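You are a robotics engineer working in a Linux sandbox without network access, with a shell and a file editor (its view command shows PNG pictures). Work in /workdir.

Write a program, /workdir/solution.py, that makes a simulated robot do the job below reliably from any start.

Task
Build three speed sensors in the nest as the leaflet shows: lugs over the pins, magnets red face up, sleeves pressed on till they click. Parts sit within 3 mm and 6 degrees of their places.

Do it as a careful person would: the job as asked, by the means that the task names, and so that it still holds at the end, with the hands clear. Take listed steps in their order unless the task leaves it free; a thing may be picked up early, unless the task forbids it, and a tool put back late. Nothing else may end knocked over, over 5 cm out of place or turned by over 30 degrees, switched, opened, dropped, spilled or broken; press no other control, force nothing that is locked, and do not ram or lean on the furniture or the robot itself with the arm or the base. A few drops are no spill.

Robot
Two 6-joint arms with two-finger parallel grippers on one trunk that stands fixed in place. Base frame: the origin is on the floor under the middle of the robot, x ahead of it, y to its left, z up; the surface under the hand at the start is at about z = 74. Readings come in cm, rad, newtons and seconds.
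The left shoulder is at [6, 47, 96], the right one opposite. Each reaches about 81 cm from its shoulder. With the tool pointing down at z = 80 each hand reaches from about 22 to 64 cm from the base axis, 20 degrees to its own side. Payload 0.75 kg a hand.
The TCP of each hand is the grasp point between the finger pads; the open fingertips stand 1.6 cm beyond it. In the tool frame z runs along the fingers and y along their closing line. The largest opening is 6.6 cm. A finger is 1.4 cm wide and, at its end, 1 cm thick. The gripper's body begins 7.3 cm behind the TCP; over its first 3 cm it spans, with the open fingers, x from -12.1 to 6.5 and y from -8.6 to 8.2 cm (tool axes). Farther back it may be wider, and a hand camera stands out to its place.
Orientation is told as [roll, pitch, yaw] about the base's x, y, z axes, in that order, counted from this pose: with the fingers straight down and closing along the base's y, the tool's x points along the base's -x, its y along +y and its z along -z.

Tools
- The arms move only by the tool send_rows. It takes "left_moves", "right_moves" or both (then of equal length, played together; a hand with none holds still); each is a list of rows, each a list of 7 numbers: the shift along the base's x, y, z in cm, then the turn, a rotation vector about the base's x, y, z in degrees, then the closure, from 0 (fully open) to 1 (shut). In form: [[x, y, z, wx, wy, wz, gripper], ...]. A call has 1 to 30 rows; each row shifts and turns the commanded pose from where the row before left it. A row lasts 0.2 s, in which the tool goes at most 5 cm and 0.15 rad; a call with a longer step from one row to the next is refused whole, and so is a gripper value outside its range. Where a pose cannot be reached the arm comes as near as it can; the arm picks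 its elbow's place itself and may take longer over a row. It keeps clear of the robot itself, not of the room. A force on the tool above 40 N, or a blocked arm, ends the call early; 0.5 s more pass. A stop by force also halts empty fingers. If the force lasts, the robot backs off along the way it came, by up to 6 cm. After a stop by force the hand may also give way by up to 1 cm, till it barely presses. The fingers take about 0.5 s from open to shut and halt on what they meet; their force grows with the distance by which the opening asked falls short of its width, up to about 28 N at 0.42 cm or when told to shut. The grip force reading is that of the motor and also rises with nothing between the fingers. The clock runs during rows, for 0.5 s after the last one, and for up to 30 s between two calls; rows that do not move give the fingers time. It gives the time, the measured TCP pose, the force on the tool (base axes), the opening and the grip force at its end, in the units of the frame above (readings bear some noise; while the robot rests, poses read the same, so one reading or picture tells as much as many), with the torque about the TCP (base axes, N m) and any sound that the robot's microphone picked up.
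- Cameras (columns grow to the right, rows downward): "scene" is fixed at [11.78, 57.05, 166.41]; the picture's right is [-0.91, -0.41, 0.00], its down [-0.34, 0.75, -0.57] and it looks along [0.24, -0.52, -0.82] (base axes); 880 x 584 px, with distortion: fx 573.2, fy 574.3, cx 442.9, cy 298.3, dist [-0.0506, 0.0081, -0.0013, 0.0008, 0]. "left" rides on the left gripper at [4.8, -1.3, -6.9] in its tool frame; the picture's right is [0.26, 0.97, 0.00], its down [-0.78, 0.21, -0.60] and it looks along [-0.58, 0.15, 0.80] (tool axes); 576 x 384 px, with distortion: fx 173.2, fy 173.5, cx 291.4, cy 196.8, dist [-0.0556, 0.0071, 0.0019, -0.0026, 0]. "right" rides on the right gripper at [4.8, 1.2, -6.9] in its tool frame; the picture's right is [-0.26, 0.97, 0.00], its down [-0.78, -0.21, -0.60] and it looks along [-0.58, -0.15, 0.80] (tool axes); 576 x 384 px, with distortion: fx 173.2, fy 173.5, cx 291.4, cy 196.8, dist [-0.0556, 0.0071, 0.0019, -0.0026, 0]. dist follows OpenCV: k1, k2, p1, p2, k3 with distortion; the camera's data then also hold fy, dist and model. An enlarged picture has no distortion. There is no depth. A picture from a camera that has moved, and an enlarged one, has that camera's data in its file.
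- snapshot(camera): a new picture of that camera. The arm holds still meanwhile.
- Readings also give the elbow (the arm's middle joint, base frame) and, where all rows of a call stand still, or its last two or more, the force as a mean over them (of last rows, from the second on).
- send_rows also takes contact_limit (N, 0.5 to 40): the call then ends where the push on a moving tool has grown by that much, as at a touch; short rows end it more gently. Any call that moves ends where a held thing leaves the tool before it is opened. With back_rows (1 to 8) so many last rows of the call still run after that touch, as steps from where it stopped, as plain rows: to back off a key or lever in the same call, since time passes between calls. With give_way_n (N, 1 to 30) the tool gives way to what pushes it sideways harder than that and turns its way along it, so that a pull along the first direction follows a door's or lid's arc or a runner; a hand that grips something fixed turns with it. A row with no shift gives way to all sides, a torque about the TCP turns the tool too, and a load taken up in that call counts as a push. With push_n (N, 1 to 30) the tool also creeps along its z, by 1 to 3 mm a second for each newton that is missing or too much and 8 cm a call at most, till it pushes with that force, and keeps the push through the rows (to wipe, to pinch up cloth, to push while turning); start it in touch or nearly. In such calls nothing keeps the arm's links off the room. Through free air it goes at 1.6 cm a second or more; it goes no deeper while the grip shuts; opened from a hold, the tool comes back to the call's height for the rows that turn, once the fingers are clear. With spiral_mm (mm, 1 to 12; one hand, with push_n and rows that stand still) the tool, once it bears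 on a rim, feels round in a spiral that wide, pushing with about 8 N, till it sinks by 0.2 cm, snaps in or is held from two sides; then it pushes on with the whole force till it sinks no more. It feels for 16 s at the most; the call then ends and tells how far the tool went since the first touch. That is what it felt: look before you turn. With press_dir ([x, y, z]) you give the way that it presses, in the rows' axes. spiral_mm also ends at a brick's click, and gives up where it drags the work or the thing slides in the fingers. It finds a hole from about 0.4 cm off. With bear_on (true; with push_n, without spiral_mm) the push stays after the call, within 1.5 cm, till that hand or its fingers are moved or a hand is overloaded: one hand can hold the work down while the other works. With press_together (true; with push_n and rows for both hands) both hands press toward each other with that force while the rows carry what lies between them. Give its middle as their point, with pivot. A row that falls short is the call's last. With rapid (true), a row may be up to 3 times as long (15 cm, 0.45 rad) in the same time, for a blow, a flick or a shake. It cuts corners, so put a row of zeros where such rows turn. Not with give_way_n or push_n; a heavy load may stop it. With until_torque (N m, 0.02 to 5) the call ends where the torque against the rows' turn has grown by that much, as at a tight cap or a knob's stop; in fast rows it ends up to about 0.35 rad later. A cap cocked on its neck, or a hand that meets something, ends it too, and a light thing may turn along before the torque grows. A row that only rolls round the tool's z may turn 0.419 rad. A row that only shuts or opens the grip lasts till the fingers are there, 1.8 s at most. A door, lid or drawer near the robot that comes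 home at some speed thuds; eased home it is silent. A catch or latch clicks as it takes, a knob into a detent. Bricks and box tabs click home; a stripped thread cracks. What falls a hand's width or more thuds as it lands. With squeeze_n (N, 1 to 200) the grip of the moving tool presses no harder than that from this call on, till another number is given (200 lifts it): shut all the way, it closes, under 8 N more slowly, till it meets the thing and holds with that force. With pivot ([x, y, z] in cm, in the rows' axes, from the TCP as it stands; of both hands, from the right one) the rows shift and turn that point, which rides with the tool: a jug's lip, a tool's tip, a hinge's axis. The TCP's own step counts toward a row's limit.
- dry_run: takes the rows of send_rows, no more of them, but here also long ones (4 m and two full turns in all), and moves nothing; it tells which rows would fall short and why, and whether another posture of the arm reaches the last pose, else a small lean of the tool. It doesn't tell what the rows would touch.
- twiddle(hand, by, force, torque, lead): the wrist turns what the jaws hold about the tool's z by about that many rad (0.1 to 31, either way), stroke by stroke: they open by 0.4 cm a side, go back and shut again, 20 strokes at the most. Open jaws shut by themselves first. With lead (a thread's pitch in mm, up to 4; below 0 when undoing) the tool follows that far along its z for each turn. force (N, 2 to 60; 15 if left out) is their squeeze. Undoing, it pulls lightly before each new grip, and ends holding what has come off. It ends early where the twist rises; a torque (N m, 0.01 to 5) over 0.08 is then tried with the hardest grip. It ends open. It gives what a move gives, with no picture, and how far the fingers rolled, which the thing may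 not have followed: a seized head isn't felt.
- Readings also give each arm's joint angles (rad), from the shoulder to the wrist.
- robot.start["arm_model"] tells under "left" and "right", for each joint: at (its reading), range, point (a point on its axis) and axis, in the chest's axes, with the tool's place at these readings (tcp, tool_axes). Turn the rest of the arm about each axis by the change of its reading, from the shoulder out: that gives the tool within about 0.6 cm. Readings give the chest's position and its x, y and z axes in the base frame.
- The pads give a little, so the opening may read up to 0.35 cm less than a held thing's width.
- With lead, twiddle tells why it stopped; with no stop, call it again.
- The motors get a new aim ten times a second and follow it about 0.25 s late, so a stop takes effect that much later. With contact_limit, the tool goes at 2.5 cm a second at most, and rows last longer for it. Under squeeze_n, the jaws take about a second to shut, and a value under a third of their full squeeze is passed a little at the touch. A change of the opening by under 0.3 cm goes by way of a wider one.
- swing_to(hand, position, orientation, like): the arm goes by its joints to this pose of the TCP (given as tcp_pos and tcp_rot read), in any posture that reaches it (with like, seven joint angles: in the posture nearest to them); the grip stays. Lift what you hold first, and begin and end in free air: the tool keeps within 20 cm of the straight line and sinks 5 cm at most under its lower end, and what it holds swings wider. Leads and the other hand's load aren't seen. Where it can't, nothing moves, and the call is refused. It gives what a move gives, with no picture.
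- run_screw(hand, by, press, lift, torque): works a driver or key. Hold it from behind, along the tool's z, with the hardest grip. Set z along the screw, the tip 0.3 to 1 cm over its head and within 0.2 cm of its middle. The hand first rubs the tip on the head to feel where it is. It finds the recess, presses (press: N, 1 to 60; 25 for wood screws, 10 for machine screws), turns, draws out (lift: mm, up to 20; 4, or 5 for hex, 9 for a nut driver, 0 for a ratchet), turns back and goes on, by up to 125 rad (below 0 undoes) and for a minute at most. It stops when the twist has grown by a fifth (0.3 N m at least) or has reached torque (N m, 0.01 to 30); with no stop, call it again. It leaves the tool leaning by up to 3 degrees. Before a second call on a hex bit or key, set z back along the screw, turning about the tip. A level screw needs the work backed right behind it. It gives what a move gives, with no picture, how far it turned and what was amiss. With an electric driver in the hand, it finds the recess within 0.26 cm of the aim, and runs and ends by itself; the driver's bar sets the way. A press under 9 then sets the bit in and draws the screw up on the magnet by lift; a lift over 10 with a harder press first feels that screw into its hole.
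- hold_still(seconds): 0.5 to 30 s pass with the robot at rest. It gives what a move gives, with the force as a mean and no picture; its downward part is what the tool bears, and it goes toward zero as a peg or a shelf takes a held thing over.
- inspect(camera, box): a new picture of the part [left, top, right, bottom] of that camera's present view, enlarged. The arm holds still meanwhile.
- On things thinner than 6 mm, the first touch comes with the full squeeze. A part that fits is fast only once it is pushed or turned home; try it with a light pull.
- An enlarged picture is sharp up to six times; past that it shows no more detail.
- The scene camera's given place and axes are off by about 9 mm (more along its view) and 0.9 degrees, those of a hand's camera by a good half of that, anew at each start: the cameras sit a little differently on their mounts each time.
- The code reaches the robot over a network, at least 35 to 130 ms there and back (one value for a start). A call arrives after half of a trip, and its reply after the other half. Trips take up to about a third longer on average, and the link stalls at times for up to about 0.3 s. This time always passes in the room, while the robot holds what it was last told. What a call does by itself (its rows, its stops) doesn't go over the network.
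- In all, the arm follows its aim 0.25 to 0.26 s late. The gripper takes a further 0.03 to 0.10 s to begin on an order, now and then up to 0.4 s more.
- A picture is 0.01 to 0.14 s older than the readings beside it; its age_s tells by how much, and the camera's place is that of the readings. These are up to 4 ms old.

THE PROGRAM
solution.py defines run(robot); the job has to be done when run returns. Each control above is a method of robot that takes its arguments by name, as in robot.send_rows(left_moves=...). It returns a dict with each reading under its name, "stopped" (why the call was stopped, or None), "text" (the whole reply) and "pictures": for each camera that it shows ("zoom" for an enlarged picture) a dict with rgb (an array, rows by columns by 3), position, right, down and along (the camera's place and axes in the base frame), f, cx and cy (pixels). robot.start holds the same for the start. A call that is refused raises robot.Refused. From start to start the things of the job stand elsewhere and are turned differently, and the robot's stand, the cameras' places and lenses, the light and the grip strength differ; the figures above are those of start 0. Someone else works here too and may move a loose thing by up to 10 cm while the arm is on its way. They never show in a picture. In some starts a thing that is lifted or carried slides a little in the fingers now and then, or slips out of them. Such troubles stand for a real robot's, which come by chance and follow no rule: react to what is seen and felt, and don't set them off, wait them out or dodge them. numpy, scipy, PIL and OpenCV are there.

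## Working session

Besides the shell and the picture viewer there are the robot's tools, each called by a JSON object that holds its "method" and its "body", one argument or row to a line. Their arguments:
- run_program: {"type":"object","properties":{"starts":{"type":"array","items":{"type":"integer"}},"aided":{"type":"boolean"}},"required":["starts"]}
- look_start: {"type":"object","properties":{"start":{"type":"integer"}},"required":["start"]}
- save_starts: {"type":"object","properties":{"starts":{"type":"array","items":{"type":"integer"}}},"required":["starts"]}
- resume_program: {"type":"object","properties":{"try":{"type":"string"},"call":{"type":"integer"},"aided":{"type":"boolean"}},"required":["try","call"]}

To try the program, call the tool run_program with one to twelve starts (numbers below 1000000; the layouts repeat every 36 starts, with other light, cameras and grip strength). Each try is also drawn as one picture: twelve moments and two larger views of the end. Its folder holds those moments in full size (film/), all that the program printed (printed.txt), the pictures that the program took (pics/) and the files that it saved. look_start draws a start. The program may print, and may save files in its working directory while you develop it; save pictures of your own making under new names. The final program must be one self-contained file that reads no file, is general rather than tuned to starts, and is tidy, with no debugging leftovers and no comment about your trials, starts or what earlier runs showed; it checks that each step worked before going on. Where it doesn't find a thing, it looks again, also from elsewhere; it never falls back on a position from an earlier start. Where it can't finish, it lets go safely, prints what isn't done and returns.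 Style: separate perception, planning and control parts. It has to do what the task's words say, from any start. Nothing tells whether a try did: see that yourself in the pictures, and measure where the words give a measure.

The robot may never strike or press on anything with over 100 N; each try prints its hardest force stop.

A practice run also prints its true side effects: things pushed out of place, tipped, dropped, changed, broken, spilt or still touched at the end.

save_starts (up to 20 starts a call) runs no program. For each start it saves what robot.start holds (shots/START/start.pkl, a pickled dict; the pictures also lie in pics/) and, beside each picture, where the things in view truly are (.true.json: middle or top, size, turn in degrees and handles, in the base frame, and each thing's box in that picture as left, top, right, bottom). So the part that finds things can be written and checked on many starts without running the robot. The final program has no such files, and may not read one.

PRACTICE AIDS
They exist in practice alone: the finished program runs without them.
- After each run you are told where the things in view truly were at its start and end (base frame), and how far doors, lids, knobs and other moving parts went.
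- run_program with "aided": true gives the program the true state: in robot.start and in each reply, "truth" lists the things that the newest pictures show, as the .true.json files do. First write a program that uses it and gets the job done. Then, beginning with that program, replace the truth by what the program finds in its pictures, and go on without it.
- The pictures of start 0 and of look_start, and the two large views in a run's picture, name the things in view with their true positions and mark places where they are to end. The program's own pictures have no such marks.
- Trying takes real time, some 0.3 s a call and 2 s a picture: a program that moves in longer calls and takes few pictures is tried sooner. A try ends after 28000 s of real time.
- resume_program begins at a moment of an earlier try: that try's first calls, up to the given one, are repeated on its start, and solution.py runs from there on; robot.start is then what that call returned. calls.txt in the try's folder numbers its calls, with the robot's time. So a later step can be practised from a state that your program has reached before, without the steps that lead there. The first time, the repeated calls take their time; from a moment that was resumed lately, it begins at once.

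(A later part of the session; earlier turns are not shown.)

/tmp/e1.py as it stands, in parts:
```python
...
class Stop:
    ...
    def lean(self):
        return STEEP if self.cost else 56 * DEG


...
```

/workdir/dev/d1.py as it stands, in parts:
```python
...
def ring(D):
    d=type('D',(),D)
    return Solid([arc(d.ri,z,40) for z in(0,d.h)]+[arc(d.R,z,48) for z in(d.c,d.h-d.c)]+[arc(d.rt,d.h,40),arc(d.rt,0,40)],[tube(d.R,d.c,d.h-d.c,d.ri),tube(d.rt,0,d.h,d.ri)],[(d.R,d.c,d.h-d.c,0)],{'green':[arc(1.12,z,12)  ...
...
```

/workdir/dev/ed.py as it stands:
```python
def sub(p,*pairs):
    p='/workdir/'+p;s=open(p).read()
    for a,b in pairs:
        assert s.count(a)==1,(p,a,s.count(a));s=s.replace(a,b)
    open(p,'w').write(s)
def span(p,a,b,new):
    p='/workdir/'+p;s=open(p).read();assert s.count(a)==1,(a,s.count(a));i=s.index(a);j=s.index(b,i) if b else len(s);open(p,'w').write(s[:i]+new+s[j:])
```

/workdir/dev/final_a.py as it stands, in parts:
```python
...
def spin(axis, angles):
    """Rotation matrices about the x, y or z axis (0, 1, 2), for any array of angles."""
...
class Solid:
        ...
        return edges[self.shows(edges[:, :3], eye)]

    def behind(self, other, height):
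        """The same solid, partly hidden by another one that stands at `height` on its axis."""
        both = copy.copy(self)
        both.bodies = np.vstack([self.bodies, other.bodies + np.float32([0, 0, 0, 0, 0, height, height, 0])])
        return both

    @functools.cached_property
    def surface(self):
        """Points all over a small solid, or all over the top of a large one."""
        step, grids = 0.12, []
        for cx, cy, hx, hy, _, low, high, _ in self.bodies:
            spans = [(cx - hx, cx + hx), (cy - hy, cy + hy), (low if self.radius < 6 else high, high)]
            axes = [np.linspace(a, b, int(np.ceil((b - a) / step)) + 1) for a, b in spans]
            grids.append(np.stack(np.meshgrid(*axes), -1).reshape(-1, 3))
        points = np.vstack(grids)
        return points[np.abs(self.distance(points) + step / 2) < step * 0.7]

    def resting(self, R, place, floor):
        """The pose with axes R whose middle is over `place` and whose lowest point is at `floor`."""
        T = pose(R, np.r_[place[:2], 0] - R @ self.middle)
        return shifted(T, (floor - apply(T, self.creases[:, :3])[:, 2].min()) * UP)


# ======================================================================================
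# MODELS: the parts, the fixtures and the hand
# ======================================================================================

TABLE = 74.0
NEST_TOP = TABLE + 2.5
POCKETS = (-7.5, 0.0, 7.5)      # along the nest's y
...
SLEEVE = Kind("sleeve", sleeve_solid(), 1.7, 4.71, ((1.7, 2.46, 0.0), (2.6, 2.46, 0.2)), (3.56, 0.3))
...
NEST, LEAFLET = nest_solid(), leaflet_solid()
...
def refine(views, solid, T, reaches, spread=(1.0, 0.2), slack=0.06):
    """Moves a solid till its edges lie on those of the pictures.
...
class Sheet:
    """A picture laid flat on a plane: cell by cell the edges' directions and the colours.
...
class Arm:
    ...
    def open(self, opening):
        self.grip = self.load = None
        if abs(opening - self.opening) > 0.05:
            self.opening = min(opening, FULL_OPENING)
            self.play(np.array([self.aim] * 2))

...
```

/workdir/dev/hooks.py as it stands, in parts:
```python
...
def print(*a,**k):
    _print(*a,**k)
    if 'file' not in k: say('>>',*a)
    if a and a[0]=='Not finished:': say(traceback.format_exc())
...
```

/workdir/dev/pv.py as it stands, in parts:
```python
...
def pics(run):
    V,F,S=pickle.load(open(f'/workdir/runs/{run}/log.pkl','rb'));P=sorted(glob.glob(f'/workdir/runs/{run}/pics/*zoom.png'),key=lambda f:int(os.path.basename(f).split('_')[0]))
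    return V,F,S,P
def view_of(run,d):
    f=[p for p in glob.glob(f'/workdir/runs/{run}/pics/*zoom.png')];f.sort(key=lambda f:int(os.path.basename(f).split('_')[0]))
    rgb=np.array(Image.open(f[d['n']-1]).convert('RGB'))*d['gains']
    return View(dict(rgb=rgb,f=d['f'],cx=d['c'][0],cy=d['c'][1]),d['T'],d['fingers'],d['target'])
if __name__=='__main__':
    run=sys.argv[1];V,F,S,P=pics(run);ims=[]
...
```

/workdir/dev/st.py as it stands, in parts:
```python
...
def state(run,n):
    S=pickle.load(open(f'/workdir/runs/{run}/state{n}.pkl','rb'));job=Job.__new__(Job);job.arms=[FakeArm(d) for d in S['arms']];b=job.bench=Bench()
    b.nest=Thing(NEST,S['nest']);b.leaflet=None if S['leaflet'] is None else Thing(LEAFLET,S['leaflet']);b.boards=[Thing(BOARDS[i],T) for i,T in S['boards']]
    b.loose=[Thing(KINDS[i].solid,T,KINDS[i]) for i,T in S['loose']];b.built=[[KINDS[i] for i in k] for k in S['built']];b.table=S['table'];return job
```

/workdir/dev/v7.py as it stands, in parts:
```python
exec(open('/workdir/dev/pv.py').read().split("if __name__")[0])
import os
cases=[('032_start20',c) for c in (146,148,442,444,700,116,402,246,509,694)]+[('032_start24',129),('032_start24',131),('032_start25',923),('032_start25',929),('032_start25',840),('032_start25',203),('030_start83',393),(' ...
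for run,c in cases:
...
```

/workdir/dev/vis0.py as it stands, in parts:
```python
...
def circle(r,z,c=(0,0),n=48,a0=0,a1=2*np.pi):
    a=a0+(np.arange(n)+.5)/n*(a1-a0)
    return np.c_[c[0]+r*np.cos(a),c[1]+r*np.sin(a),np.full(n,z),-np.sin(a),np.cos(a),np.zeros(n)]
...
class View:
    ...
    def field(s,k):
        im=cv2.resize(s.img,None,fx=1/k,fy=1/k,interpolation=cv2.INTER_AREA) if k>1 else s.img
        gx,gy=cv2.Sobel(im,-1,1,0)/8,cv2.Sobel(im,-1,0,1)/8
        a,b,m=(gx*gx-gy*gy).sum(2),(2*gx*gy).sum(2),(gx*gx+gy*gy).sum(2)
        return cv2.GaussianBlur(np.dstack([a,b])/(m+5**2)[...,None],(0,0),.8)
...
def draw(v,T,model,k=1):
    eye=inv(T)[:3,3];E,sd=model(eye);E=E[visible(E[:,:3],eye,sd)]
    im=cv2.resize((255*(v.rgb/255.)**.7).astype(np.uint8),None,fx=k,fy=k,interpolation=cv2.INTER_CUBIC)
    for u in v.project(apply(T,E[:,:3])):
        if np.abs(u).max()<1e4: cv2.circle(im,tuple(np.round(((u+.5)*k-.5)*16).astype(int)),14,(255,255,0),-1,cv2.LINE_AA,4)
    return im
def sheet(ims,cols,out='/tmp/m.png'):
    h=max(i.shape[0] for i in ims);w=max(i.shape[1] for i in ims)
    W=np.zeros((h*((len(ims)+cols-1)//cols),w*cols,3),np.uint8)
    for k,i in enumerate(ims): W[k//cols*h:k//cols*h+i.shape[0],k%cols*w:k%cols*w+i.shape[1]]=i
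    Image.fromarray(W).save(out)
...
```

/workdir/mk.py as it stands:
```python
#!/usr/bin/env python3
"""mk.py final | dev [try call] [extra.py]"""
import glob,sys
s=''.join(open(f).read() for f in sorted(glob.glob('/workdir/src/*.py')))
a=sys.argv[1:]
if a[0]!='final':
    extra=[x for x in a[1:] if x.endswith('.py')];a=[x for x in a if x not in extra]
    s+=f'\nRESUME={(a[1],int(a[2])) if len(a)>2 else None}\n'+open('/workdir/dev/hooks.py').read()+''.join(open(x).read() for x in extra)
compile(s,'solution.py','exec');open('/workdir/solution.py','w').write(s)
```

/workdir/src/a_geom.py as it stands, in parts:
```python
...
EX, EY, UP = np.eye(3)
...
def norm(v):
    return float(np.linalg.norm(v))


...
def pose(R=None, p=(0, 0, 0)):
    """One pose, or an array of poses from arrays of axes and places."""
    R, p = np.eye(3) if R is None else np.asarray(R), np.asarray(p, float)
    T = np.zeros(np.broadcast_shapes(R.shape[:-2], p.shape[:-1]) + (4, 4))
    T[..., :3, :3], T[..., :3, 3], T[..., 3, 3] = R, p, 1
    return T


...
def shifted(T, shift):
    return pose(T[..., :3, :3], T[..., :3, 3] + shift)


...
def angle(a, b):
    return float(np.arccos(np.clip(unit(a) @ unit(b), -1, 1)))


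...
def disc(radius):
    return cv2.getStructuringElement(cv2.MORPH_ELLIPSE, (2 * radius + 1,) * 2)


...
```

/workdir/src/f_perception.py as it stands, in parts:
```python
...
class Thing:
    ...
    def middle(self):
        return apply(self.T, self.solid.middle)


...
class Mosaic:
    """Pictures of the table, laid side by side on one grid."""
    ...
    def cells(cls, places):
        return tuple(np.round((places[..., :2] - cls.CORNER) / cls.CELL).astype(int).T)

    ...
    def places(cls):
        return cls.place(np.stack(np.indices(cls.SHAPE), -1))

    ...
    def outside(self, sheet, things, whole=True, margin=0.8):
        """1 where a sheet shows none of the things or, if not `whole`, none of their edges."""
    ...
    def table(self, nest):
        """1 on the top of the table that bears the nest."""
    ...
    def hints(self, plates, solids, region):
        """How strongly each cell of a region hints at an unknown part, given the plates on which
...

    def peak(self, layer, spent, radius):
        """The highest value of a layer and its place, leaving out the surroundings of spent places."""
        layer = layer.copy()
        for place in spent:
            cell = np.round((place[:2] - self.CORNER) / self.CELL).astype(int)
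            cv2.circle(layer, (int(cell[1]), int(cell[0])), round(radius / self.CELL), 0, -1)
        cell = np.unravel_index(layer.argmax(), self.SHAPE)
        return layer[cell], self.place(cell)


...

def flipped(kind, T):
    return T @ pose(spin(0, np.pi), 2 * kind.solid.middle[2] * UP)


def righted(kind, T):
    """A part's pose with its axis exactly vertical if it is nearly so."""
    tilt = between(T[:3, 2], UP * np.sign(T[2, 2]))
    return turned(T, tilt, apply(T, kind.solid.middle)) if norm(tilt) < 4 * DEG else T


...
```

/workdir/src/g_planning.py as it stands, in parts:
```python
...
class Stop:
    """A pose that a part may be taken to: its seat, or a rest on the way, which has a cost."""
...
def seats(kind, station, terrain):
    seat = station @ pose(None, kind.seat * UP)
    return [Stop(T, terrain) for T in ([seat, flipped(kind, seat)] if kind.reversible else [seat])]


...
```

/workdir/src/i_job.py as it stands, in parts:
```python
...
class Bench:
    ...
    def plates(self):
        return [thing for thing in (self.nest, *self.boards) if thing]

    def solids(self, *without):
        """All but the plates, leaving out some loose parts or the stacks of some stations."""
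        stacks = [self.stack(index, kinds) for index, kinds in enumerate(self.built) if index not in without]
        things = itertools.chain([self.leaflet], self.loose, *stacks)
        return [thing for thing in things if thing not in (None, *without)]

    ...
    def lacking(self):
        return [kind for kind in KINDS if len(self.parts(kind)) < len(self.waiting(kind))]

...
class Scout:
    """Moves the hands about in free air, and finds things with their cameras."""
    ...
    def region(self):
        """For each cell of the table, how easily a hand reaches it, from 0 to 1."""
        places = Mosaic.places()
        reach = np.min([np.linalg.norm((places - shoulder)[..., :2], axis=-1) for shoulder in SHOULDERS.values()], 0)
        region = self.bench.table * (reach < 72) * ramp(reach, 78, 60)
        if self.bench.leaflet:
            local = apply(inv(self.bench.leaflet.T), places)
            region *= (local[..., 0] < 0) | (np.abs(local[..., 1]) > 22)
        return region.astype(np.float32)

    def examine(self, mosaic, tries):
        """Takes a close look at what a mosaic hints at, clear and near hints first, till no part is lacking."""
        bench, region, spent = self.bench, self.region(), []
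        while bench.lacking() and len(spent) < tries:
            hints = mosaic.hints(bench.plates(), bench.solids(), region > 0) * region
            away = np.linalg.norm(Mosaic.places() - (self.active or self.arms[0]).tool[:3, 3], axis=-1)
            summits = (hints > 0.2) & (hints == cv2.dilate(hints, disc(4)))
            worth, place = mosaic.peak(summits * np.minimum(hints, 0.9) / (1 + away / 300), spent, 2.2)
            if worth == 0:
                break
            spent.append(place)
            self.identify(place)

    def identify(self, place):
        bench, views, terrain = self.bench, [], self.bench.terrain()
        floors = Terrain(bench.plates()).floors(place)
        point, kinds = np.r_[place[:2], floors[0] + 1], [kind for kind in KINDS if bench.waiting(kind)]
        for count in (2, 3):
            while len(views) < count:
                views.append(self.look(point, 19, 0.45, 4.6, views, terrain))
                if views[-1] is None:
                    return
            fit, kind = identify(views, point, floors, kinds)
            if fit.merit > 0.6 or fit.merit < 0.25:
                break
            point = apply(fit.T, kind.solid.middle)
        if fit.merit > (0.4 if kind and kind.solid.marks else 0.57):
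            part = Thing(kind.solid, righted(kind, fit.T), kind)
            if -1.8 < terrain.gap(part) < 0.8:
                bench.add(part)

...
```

```bash
cd /workdir && export OMP_NUM_THREADS=1 && cat > /tmp/e.py <<'E'
exec(open('/workdir/dev/ed.py').read())
span('src/f_perception.py','def flipped(kind, T):','def righted(','''def credible(kind, fit):
    """Whether a fit is to be believed. A part with no colour to go by needs more, above all if it seems to lean."""
    leaning = 0.17 < abs(fit.T[2, 2]) < 0.97
    return fit.merit > (0.42 if kind.solid.marks else 0.67 if leaning else 0.55)


''')
sub('src/g_planning.py',
('''    return [Stop(T, terrain) for T in ([seat, flipped(kind, seat)] if kind.reversible else [seat])]
''','''    flipped = seat @ pose(spin(0, np.pi), 2 * kind.solid.middle[2] * UP)
    return [Stop(T, terrain) for T in ([seat, flipped] if kind.reversible else [seat])]
'''))
sub('src/i_job.py',
('if fit.merit > (0.4 if kind and kind.solid.marks else 0.57):','if kind and credible(kind, fit):'))
E
python3 /tmp/e.py; cat > dev/v8.py <<'E'
exec(open('/workdir/dev/pv.py').read().split("if __name__")[0])
import os
def surveys(run):
    V,F,S,P=pics(run);groups=[];last=-9
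    for i,d in enumerate(V):
        if d['by']=='look' and d['target'][2]==74:
            if i!=last+1: groups.append([])
            groups[-1].append(d);last=i
    return [g for g in groups if len(g)>10]
def setup(run,g,drop):
    ns=sorted(int(x[5:-4]) for x in os.listdir(f'/workdir/runs/{run}') if x.startswith('state'))
    job=state(run,max([n for n in ns if n<=g[0]['call']] or ns[:1]));b=job.bench;m=Mosaic([view_of(run,d) for d in g]);b.table=m.table(b.nest)
    b.loose=[t for t in b.loose if min(norm(t.middle[:2]-p) for p in drop)>1.5 and abs(t.middle[1])<60]
    sc=Scout.__new__(Scout);sc.bench=b;return b,m,sc.region()
if __name__=='__main__':
  ims=[]
  for run,drop in (('032_start20',[(42.3,-16.8)]),('032_start25',[(48.1,-21.5),(30.9,-18.6)])):
    for g in surveys(run):
        b,m,reg=setup(run,g,np.array(drop));h=m.hints(b.plates(),b.solids(),reg>0)*reg
        s=(h>0.2)&(h==cv2.dilate(h,disc(4)));pl=Mosaic.places()
        vals=[h[np.linalg.norm(pl[...,:2]-p,axis=-1)<2].max() for p in drop]
        print(run,g[0]['call'],'summits',s.sum(),'true',np.round(vals,2),'rank',[(h[s]>v).sum() for v in vals],np.sort(h[s])[::-1][:12].round(2))
        im=(np.clip(h/0.6,0,1)*255).astype(np.uint8)[...,None].repeat(3,2);im[...,2]=np.maximum(im[...,2],60*(reg>0))
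        for p in drop: c=Mosaic.cells(np.array(p));cv2.circle(im,(int(c[1]),int(c[0])),7,(255,0,0),1)
        ims.append(cv2.resize(im[70:240,80:400],None,fx=2,fy=2))
  sheet(ims,2)
E
python3 dev/v8.py
```

```text
032_start20 63 summits 28 true [0.53] rank [np.int64(9)] [2.11 0.99 0.75 0.67 0.66 0.61 0.58 0.57 0.54 0.46 0.44 0.42]
032_start20 319 summits 29 true [0.66] rank [np.int64(4)] [2.43 1.31 0.78 0.7  0.6  0.55 0.54 0.51 0.49 0.48 0.42 0.39]
032_start20 599 summits 24 true [0.23] rank [np.int64(19)] [2.62 0.65 0.64 0.63 0.46 0.45 0.44 0.42 0.4  0.36 0.33 0.32]
032_start20 1506 summits 21 true [0.66] rank [np.int64(3)] [1.5  0.72 0.72 0.59 0.58 0.58 0.39 0.35 0.35 0.32 0.31 0.31]
032_start25 67 summits 26 true [0.34 0.3 ] rank [np.int64(12), np.int64(15)] [0.77 0.69 0.57 0.53 0.48 0.47 0.45 0.43 0.38 0.38 0.36 0.36]
032_start25 856 summits 28 true [0.48 0.23] rank [np.int64(7), np.int64(25)] [0.78 0.63 0.6  0.55 0.53 0.53 0.5  0.46 0.43 0.43 0.41 0.41]
```

View /tmp/m.png

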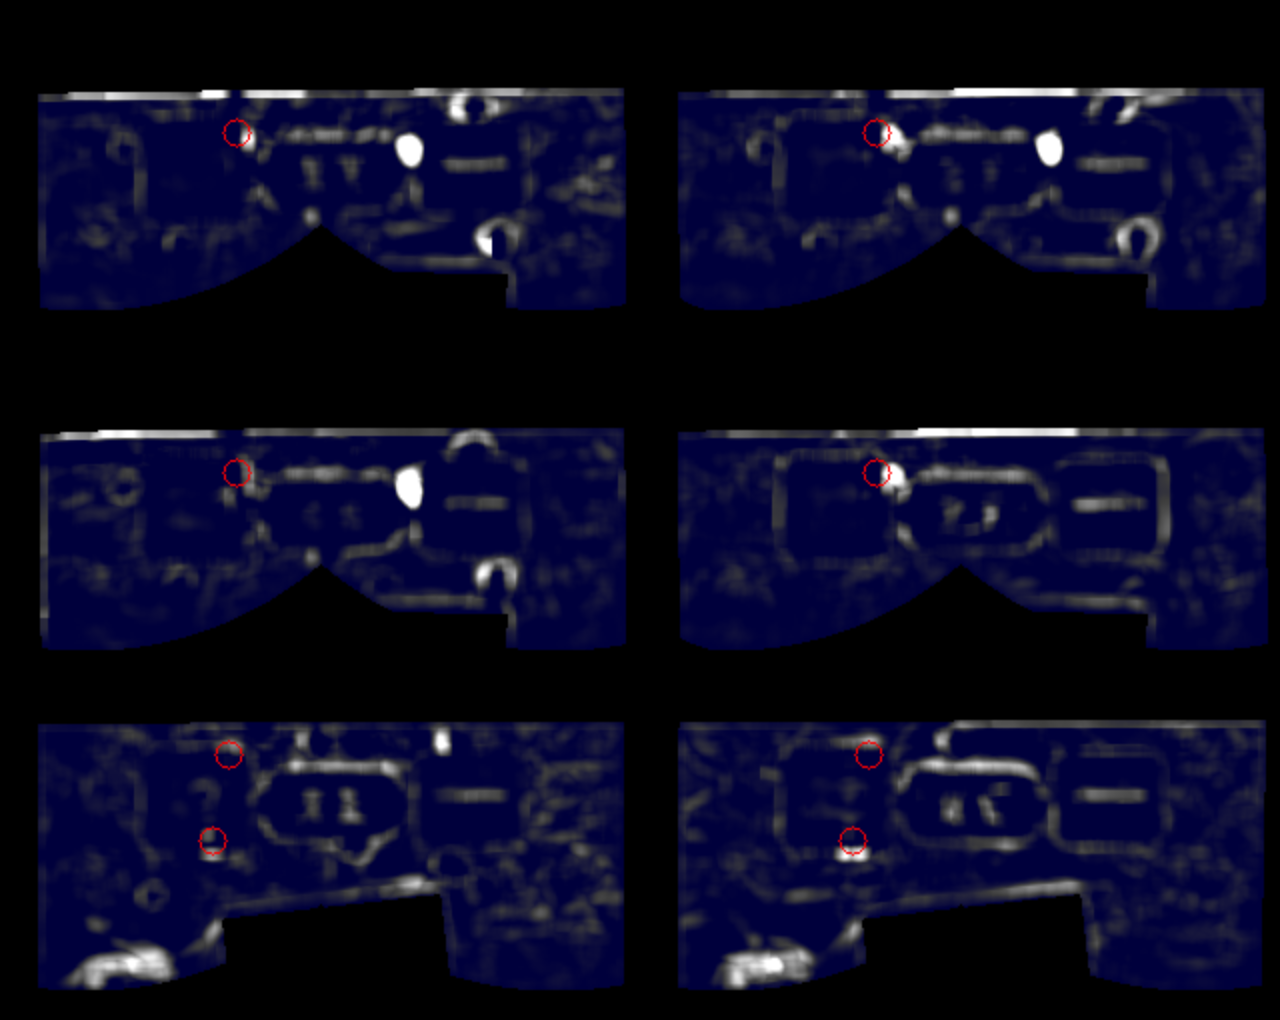

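```bash
cd /workdir && export OMP_NUM_THREADS=1 && cat > dev/v9.py <<'E'
exec(open('/workdir/dev/v8.py').read().split("if __name__=='__main__':\n  ims")[0])
def caps(m,z=3.9,R=1.17,w=0.25,cell=0.4):
    total=np.zeros(m.SHAPE,np.float32)
    k=(np.indices((11,11))-5)*cell;way=k[0]+1j*k[1];ring=np.exp(-0.5*((np.abs(way)-R)/w)**2);ring/=ring.sum();K=-ring*np.exp(-2j*np.angle(way))
    for sheet,window in m.tiles:
        s=Sheet(sheet.view,shifted(sheet.plane,(z-0.6)*UP),[(m.SPAN-0.5)*m.CELL]*2,m.CELL)
        r=cv2.filter2D(s.field.real.astype(np.float32),-1,K.real)-cv2.filter2D(s.field.imag.astype(np.float32),-1,K.imag)
        total[window]=np.maximum(total[window],r*s.valid)
    return total
ims=[]
for run in ['032_start%d'%k for k in range(20,26)]+['031_start76','031_start79','030_start45','030_start40']:
    V,F,S,P=pics(run);true=[]
    for f in F:
        if f['tag']=='confirm' and f['solid']=='sleeve' and f['edges']>0.65 and f['T'][2,2]>0.9:
            p=f['T'][:2,3]
            if all(norm(p-q)>2 for q in true): true.append(p)
    g=surveys(run)[0];b,m,reg=setup(run,g,np.array(true));h=caps(m)*(reg>0);pl=Mosaic.places()
    s=(h>0.05)&(h==cv2.dilate(h,disc(4)));far=np.min([np.linalg.norm(pl[...,:2]-p,axis=-1) for p in true],0)>2
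    print(run,'true',np.round([h[np.linalg.norm(pl[...,:2]-p,axis=-1)<1.2].max() for p in true],2),'false',np.sort(h[s&far])[::-1][:10].round(2),flush=True)
    im=(np.clip(h/0.4,0,1)*255).astype(np.uint8)[...,None].repeat(3,2);im[...,2]=np.maximum(im[...,2],60*(reg>0))
    for p in true: c=Mosaic.cells(np.array(p));cv2.circle(im,(int(c[1]),int(c[0])),7,(255,0,0),1)
    ims.append(cv2.resize(im[70:240,80:400],None,fx=2,fy=2))
sheet([ims[0],ims[5]],2)
E
python3 dev/v9.py
```

```text
032_start20 true [0.41 0.06 0.34 0.43] false [0.72 0.71 0.7  0.69 0.67 0.58 0.54 0.53 0.53 0.53]
032_start21 true [0.48 0.51] false [0.74 0.73 0.7  0.69 0.57 0.54 0.54 0.52 0.51 0.51]
032_start22 true [0.35 0.48 0.45] false [0.71 0.7  0.68 0.64 0.63 0.51 0.51 0.5  0.5  0.48]
032_start23 true [0.56 0.46 0.49] false [0.75 0.69 0.64 0.59 0.56 0.55 0.55 0.5  0.49 0.48]
032_start24 true [0.53 0.51 0.46] false [0.72 0.72 0.72 0.7  0.68 0.66 0.56 0.54 0.53 0.52]
032_start25 true [0.47 0.4  0.35] false [0.72 0.7  0.66 0.56 0.56 0.54 0.53 0.51 0.5  0.48]
031_start76 true [0.51 0.53 0.53] false [0.75 0.7  0.67 0.66 0.55 0.54 0.52 0.52 0.52 0.51]
031_start79 true [0.52 0.53 0.54] false [0.76 0.7  0.68 0.61 0.59 0.57 0.56 0.55 0.55 0.53]
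030_start45 true [0.36 0.38 0.35] false [0.74 0.73 0.71 0.71 0.7  0.7  0.7  0.69 0.56 0.56]
030_start40 true [0.55 0.43 0.41] false [0.75 0.69 0.63 0.62 0.58 0.56 0.54 0.53 0.52 0.52]
```

```bash
cd /workdir && export OMP_NUM_THREADS=1 && python3 - <<'E'
s=open('/workdir/dev/v9.py').read()
s=s.replace("def caps(m,z","def caps(m,solids,z").replace("r*s.valid)","r*s.valid*m.outside(s,solids))").replace("caps(m)*","caps(m,b.solids())*").replace("h/0.4","h/0.6")
open('/workdir/dev/v9.py','w').write(s)
E
python3 dev/v9.py
```

```text
032_start20 true [0.41 0.06 0.34 0.43] false [0.41 0.41 0.39 0.39 0.37 0.37 0.36 0.32 0.3  0.29]
032_start21 true [0.48 0.51] false [0.46 0.43 0.42 0.42 0.41 0.38 0.35 0.34 0.34 0.31]
032_start22 true [0.35 0.48 0.45] false [0.38 0.38 0.38 0.37 0.37 0.37 0.37 0.36 0.36 0.35]
032_start23 true [0.56 0.46 0.49] false [0.38 0.37 0.36 0.36 0.35 0.35 0.34 0.3  0.3  0.3 ]
032_start24 true [0.53 0.51 0.46] false [0.43 0.42 0.42 0.41 0.37 0.37 0.37 0.34 0.33 0.3 ]
032_start25 true [0.47 0.4  0.35] false [0.38 0.38 0.37 0.36 0.35 0.35 0.32 0.31 0.28 0.28]
031_start76 true [0.51 0.53 0.53] false [0.4  0.4  0.39 0.38 0.38 0.38 0.37 0.36 0.36 0.33]
031_start79 true [0.52 0.53 0.54] false [0.43 0.41 0.41 0.4  0.4  0.38 0.37 0.37 0.34 0.33]
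030_start45 true [0.36 0.38 0.35] false [0.43 0.42 0.4  0.38 0.38 0.38 0.38 0.34 0.34 0.31]
030_start40 true [0.55 0.43 0.41] false [0.41 0.41 0.39 0.39 0.38 0.38 0.37 0.36 0.36 0.33]
```

View /tmp/m.png

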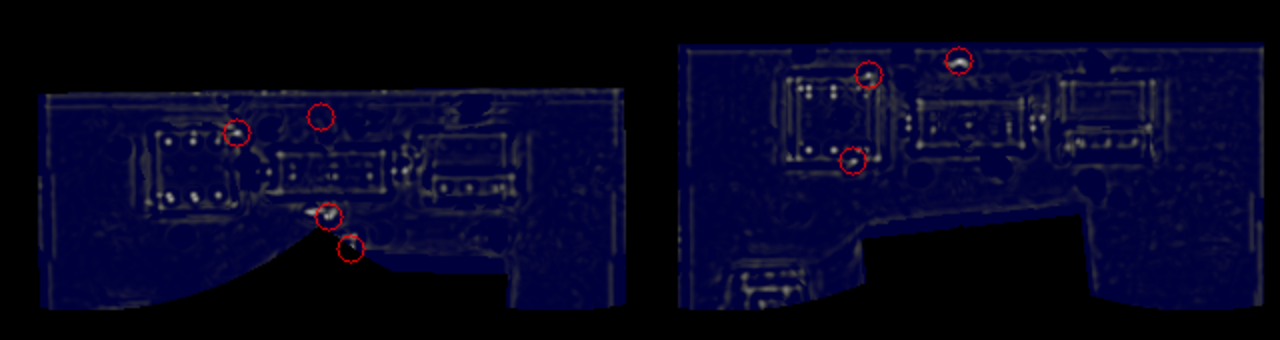

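```bash
cd /workdir && export OMP_NUM_THREADS=1 && cat > dev/v10.py <<'E'
exec(open('/workdir/dev/v8.py').read().split("if __name__=='__main__':\n  ims")[0])
def caps(m,solids,opts):
    totals=[np.zeros(m.SHAPE,np.float32) for o in opts];cell=0.2
    k=(np.indices((17,17))-8)*cell;way=k[0]+1j*k[1]
    for sheet,window in m.tiles:
        s=Sheet(sheet.view,shifted(sheet.plane,3.3*UP),[(m.SPAN-0.25)*m.CELL]*2,cell);ok=m.outside(s,solids)*s.valid
        for total,(R,w) in zip(totals,opts):
            ring=np.exp(-0.5*((np.abs(way)-R)/w)**2);ring/=ring.sum();K=-ring*np.exp(-2j*np.angle(way))
            r=cv2.filter2D(s.field.real.astype(np.float32),-1,K.real)-cv2.filter2D(s.field.imag.astype(np.float32),-1,K.imag)
            total[window]=np.maximum(total[window],cv2.dilate(r*ok,disc(1))[::2,::2])
    return totals
opts=[(1.17,0.1),(1.25,0.1),(1.2,0.18)]
for run in ['032_start%d'%k for k in range(20,26)]+['031_start76','030_start45']:
    V,F,S,P=pics(run);true=[]
    for f in F:
        if f['tag']=='confirm' and f['solid']=='sleeve' and f['edges']>0.65 and f['T'][2,2]>0.9:
            p=f['T'][:2,3]
            if all(norm(p-q)>2 for q in true): true.append(p)
    g=surveys(run)[0];b,m,reg=setup(run,g,np.array(true));pl=Mosaic.places();t=time.time()
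    for h in caps(m,b.solids(),opts):
        h=h*(reg>0)
        s=(h>0.05)&(h==cv2.dilate(h,disc(4)));far=np.min([np.linalg.norm(pl[...,:2]-p,axis=-1) for p in true],0)>2
        print(run[4:],np.round([h[np.linalg.norm(pl[...,:2]-p,axis=-1)<1.2].max() for p in true],2),np.sort(h[s&far])[::-1][[0,2,5]].round(2),end=' | ',flush=True)
    print(round(time.time()-t))
E
python3 dev/v10.py
```

```text
start20 [0.59 0.04 0.51 0.55] [0.47 0.44 0.42] | start20 [0.52 0.04 0.48 0.5 ] [0.46 0.45 0.37] | start20 [0.49 0.03 0.42 0.45] [0.44 0.38 0.37] | 6
start21 [0.6  0.59] [0.51 0.46 0.45] | start21 [0.57 0.58] [0.43 0.41 0.39] | start21 [0.53 0.54] [0.43 0.41 0.38] | 6
start22 [0.52 0.59 0.59] [0.49 0.46 0.45] | start22 [0.46 0.55 0.55] [0.48 0.44 0.41] | start22 [0.41 0.52 0.51] [0.45 0.41 0.39] | 4
start23 [0.63 0.57 0.59] [0.47 0.45 0.4 ] | start23 [0.63 0.52 0.57] [0.46 0.42 0.33] | start23 [0.58 0.49 0.52] [0.42 0.4  0.34] | 6
start24 [0.62 0.6  0.58] [0.45 0.44 0.43] | start24 [0.57 0.59 0.54] [0.43 0.4  0.35] | start24 [0.53 0.55 0.49] [0.4  0.39 0.39] | 5
start25 [0.57 0.56 0.5 ] [0.47 0.46 0.45] | start25 [0.54 0.5  0.49] [0.45 0.44 0.41] | start25 [0.49 0.46 0.44] [0.43 0.41 0.38] | 6
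start76 [0.63 0.63 0.56] [0.49 0.47 0.43] | start76 [0.62 0.63 0.57] [0.47 0.45 0.39] | start76 [0.56 0.58 0.52] [0.45 0.42 0.4 ] | 5
start45 [0.48 0.51 0.57] [0.45 0.44 0.43] | start45 [0.43 0.48 0.5 ] [0.42 0.4  0.37] | start45 [0.4  0.42 0.45] [0.39 0.38 0.38] | 5
```

```bash
cd /workdir && export OMP_NUM_THREADS=1 && cat > /tmp/e.py <<'E'
exec(open('/workdir/dev/ed.py').read())
sub('src/f_perception.py',
('''    def peak(self, layer, spent, radius):
''','''    @functools.cached_property
    def rims(self):
        """Finer sheets at the height of a standing sleeve's top, each with how well its cells are ringed by one."""
        way = np.tensordot([1, 1j], np.indices((17, 17)) - 8, 1) * self.CELL / 2
        rim = np.exp(-0.5 * ((np.abs(way) - 1.17) / 0.1) ** 2)
        kernel, found = -rim / rim.sum() * np.exp(-2j * np.angle(way)), []
        for tile, _ in self.tiles:
            sheet = Sheet(tile.view, shifted(tile.plane, 3.3 * UP), [(self.SPAN - 0.25) * self.CELL] * 2, self.CELL / 2)
            real, imaginary = (cv2.filter2D(np.float32(part(sheet.field)), -1, part(kernel))
                               for part in (np.real, np.imag))
            found.append((sheet, (real - imaginary) * sheet.valid))
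        return found

    def sleeve_hints(self, solids):
        """How strongly each cell hints at a standing sleeve, which mirrors whatever is round it."""
        total = np.zeros(self.SHAPE, np.float32)
        for (sheet, ringed), (_, window) in zip(self.rims, self.tiles):
            ringed = cv2.dilate(ringed * self.outside(sheet, solids), disc(1))[::2, ::2]
            total[window] = np.maximum(total[window], 5 * (ringed - 0.4))
        return total

    def peak(self, layer, spent, radius):
'''))
sub('src/i_job.py',
('''            hints = mosaic.hints(bench.plates(), bench.solids(), region > 0) * region
''','''            hints = mosaic.hints(bench.plates(), bench.solids(), region > 0)
            if SLEEVE in bench.lacking():
                hints = np.maximum(hints, mosaic.sleeve_hints(bench.solids()))
            hints *= region
'''),
('region = self.bench.table * (reach < 72)','region = cv2.erode(self.bench.table, disc(2)) * (reach < 72)'))
s=open('/workdir/dev/v8.py').read().replace("h=m.hints(b.plates(),b.solids(),reg>0)*reg","h=np.maximum(m.hints(b.plates(),b.solids(),reg>0),m.sleeve_hints(b.solids()))*reg").replace("<2].max()","<1.2].max()").replace("[(h[s]>v).sum()","[int((h[s]>v).sum())")
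open('/workdir/dev/v8b.py','w').write(s)
E
python3 /tmp/e.py; python3 dev/v8b.py; ./mk.py final; python3 dev/lint.py
```

```text
032_start20 63 summits 22 true [0.74] rank [2] [2.11 0.99 0.74 0.74 0.7  0.66 0.48 0.32 0.31 0.3  0.29 0.28]
032_start20 319 summits 21 true [1.02] rank [2] [2.43 1.31 1.02 1.02 0.66 0.51 0.4  0.36 0.35 0.35 0.35 0.35]
032_start20 599 summits 17 true [0.11] rank [17] [2.62 0.63 0.42 0.4  0.35 0.33 0.32 0.32 0.28 0.28 0.27 0.26]
032_start20 1506 summits 16 true [1.01] rank [1] [1.5  1.01 1.01 0.35 0.35 0.32 0.31 0.31 0.3  0.24 0.23 0.22]
032_start25 67 summits 35 true [0.52 0.79] rank [5, 1] [0.79 0.79 0.69 0.57 0.53 0.52 0.52 0.48 0.47 0.45 0.43 0.38]
032_start25 856 summits 29 true [0.24 0.07] rank [26, 29] [0.78 0.63 0.6  0.55 0.53 0.53 0.5  0.46 0.43 0.43 0.42 0.41]
undefined set()
unused []
long []
```

```bash
cd /workdir && export OMP_NUM_THREADS=1 && cat > dev/v11.py <<'E'
exec(open('/workdir/dev/v8.py').read().split("if __name__=='__main__':\n  ims")[0])
run='032_start20';ims=[]
for g in surveys(run)[:3]:
    vs=[view_of(run,d) for d in g[:18] if d['target'][0]>55 and abs(d['target'][1])<36]
    for y in (15.26,9.08):
        T=pose(spin(2,-0.015),[70.2,y,74]);f=refine(vs,LEAFLET,T,(24,16,10,6,4,3),(2,2,0.3,0.005,0.02,0.08),0.3)
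        print(g[0]['call'],[int(v.target[1]) for v in vs],y,f.T[:2,3],round(f.edges,2),round(f.colour,2),f.count)
    if g[0]['call']==319: ims=[draw(v,LEAFLET,pose(spin(2,-0.015),[70.2,15.26,74]),im=draw(v,LEAFLET,pose(spin(2,-0.015),[70.2,9.08,74]),col=(255,0,0))) for v in vs]
sheet(ims,2)
E
python3 dev/v11.py
```

```text
63 [28, 10, -8, -26] 15.26 [70.249 15.263] 0.95 0.95 92
63 [28, 10, -8, -26] 9.08 [70.249  8.876] 0.68 0.89 94
319 [22, 4, -14, -32] 15.26 [70.086 15.301] 0.9 0.91 83
319 [22, 4, -14, -32] 9.08 [70.19   9.049] 0.59 0.87 90
599 [-25, -7, 11, 29] 15.26 [70.2  15.26] 0.92 0.97 102
599 [-25, -7, 11, 29] 9.08 [70.227  8.827] 0.7 0.9 115
```

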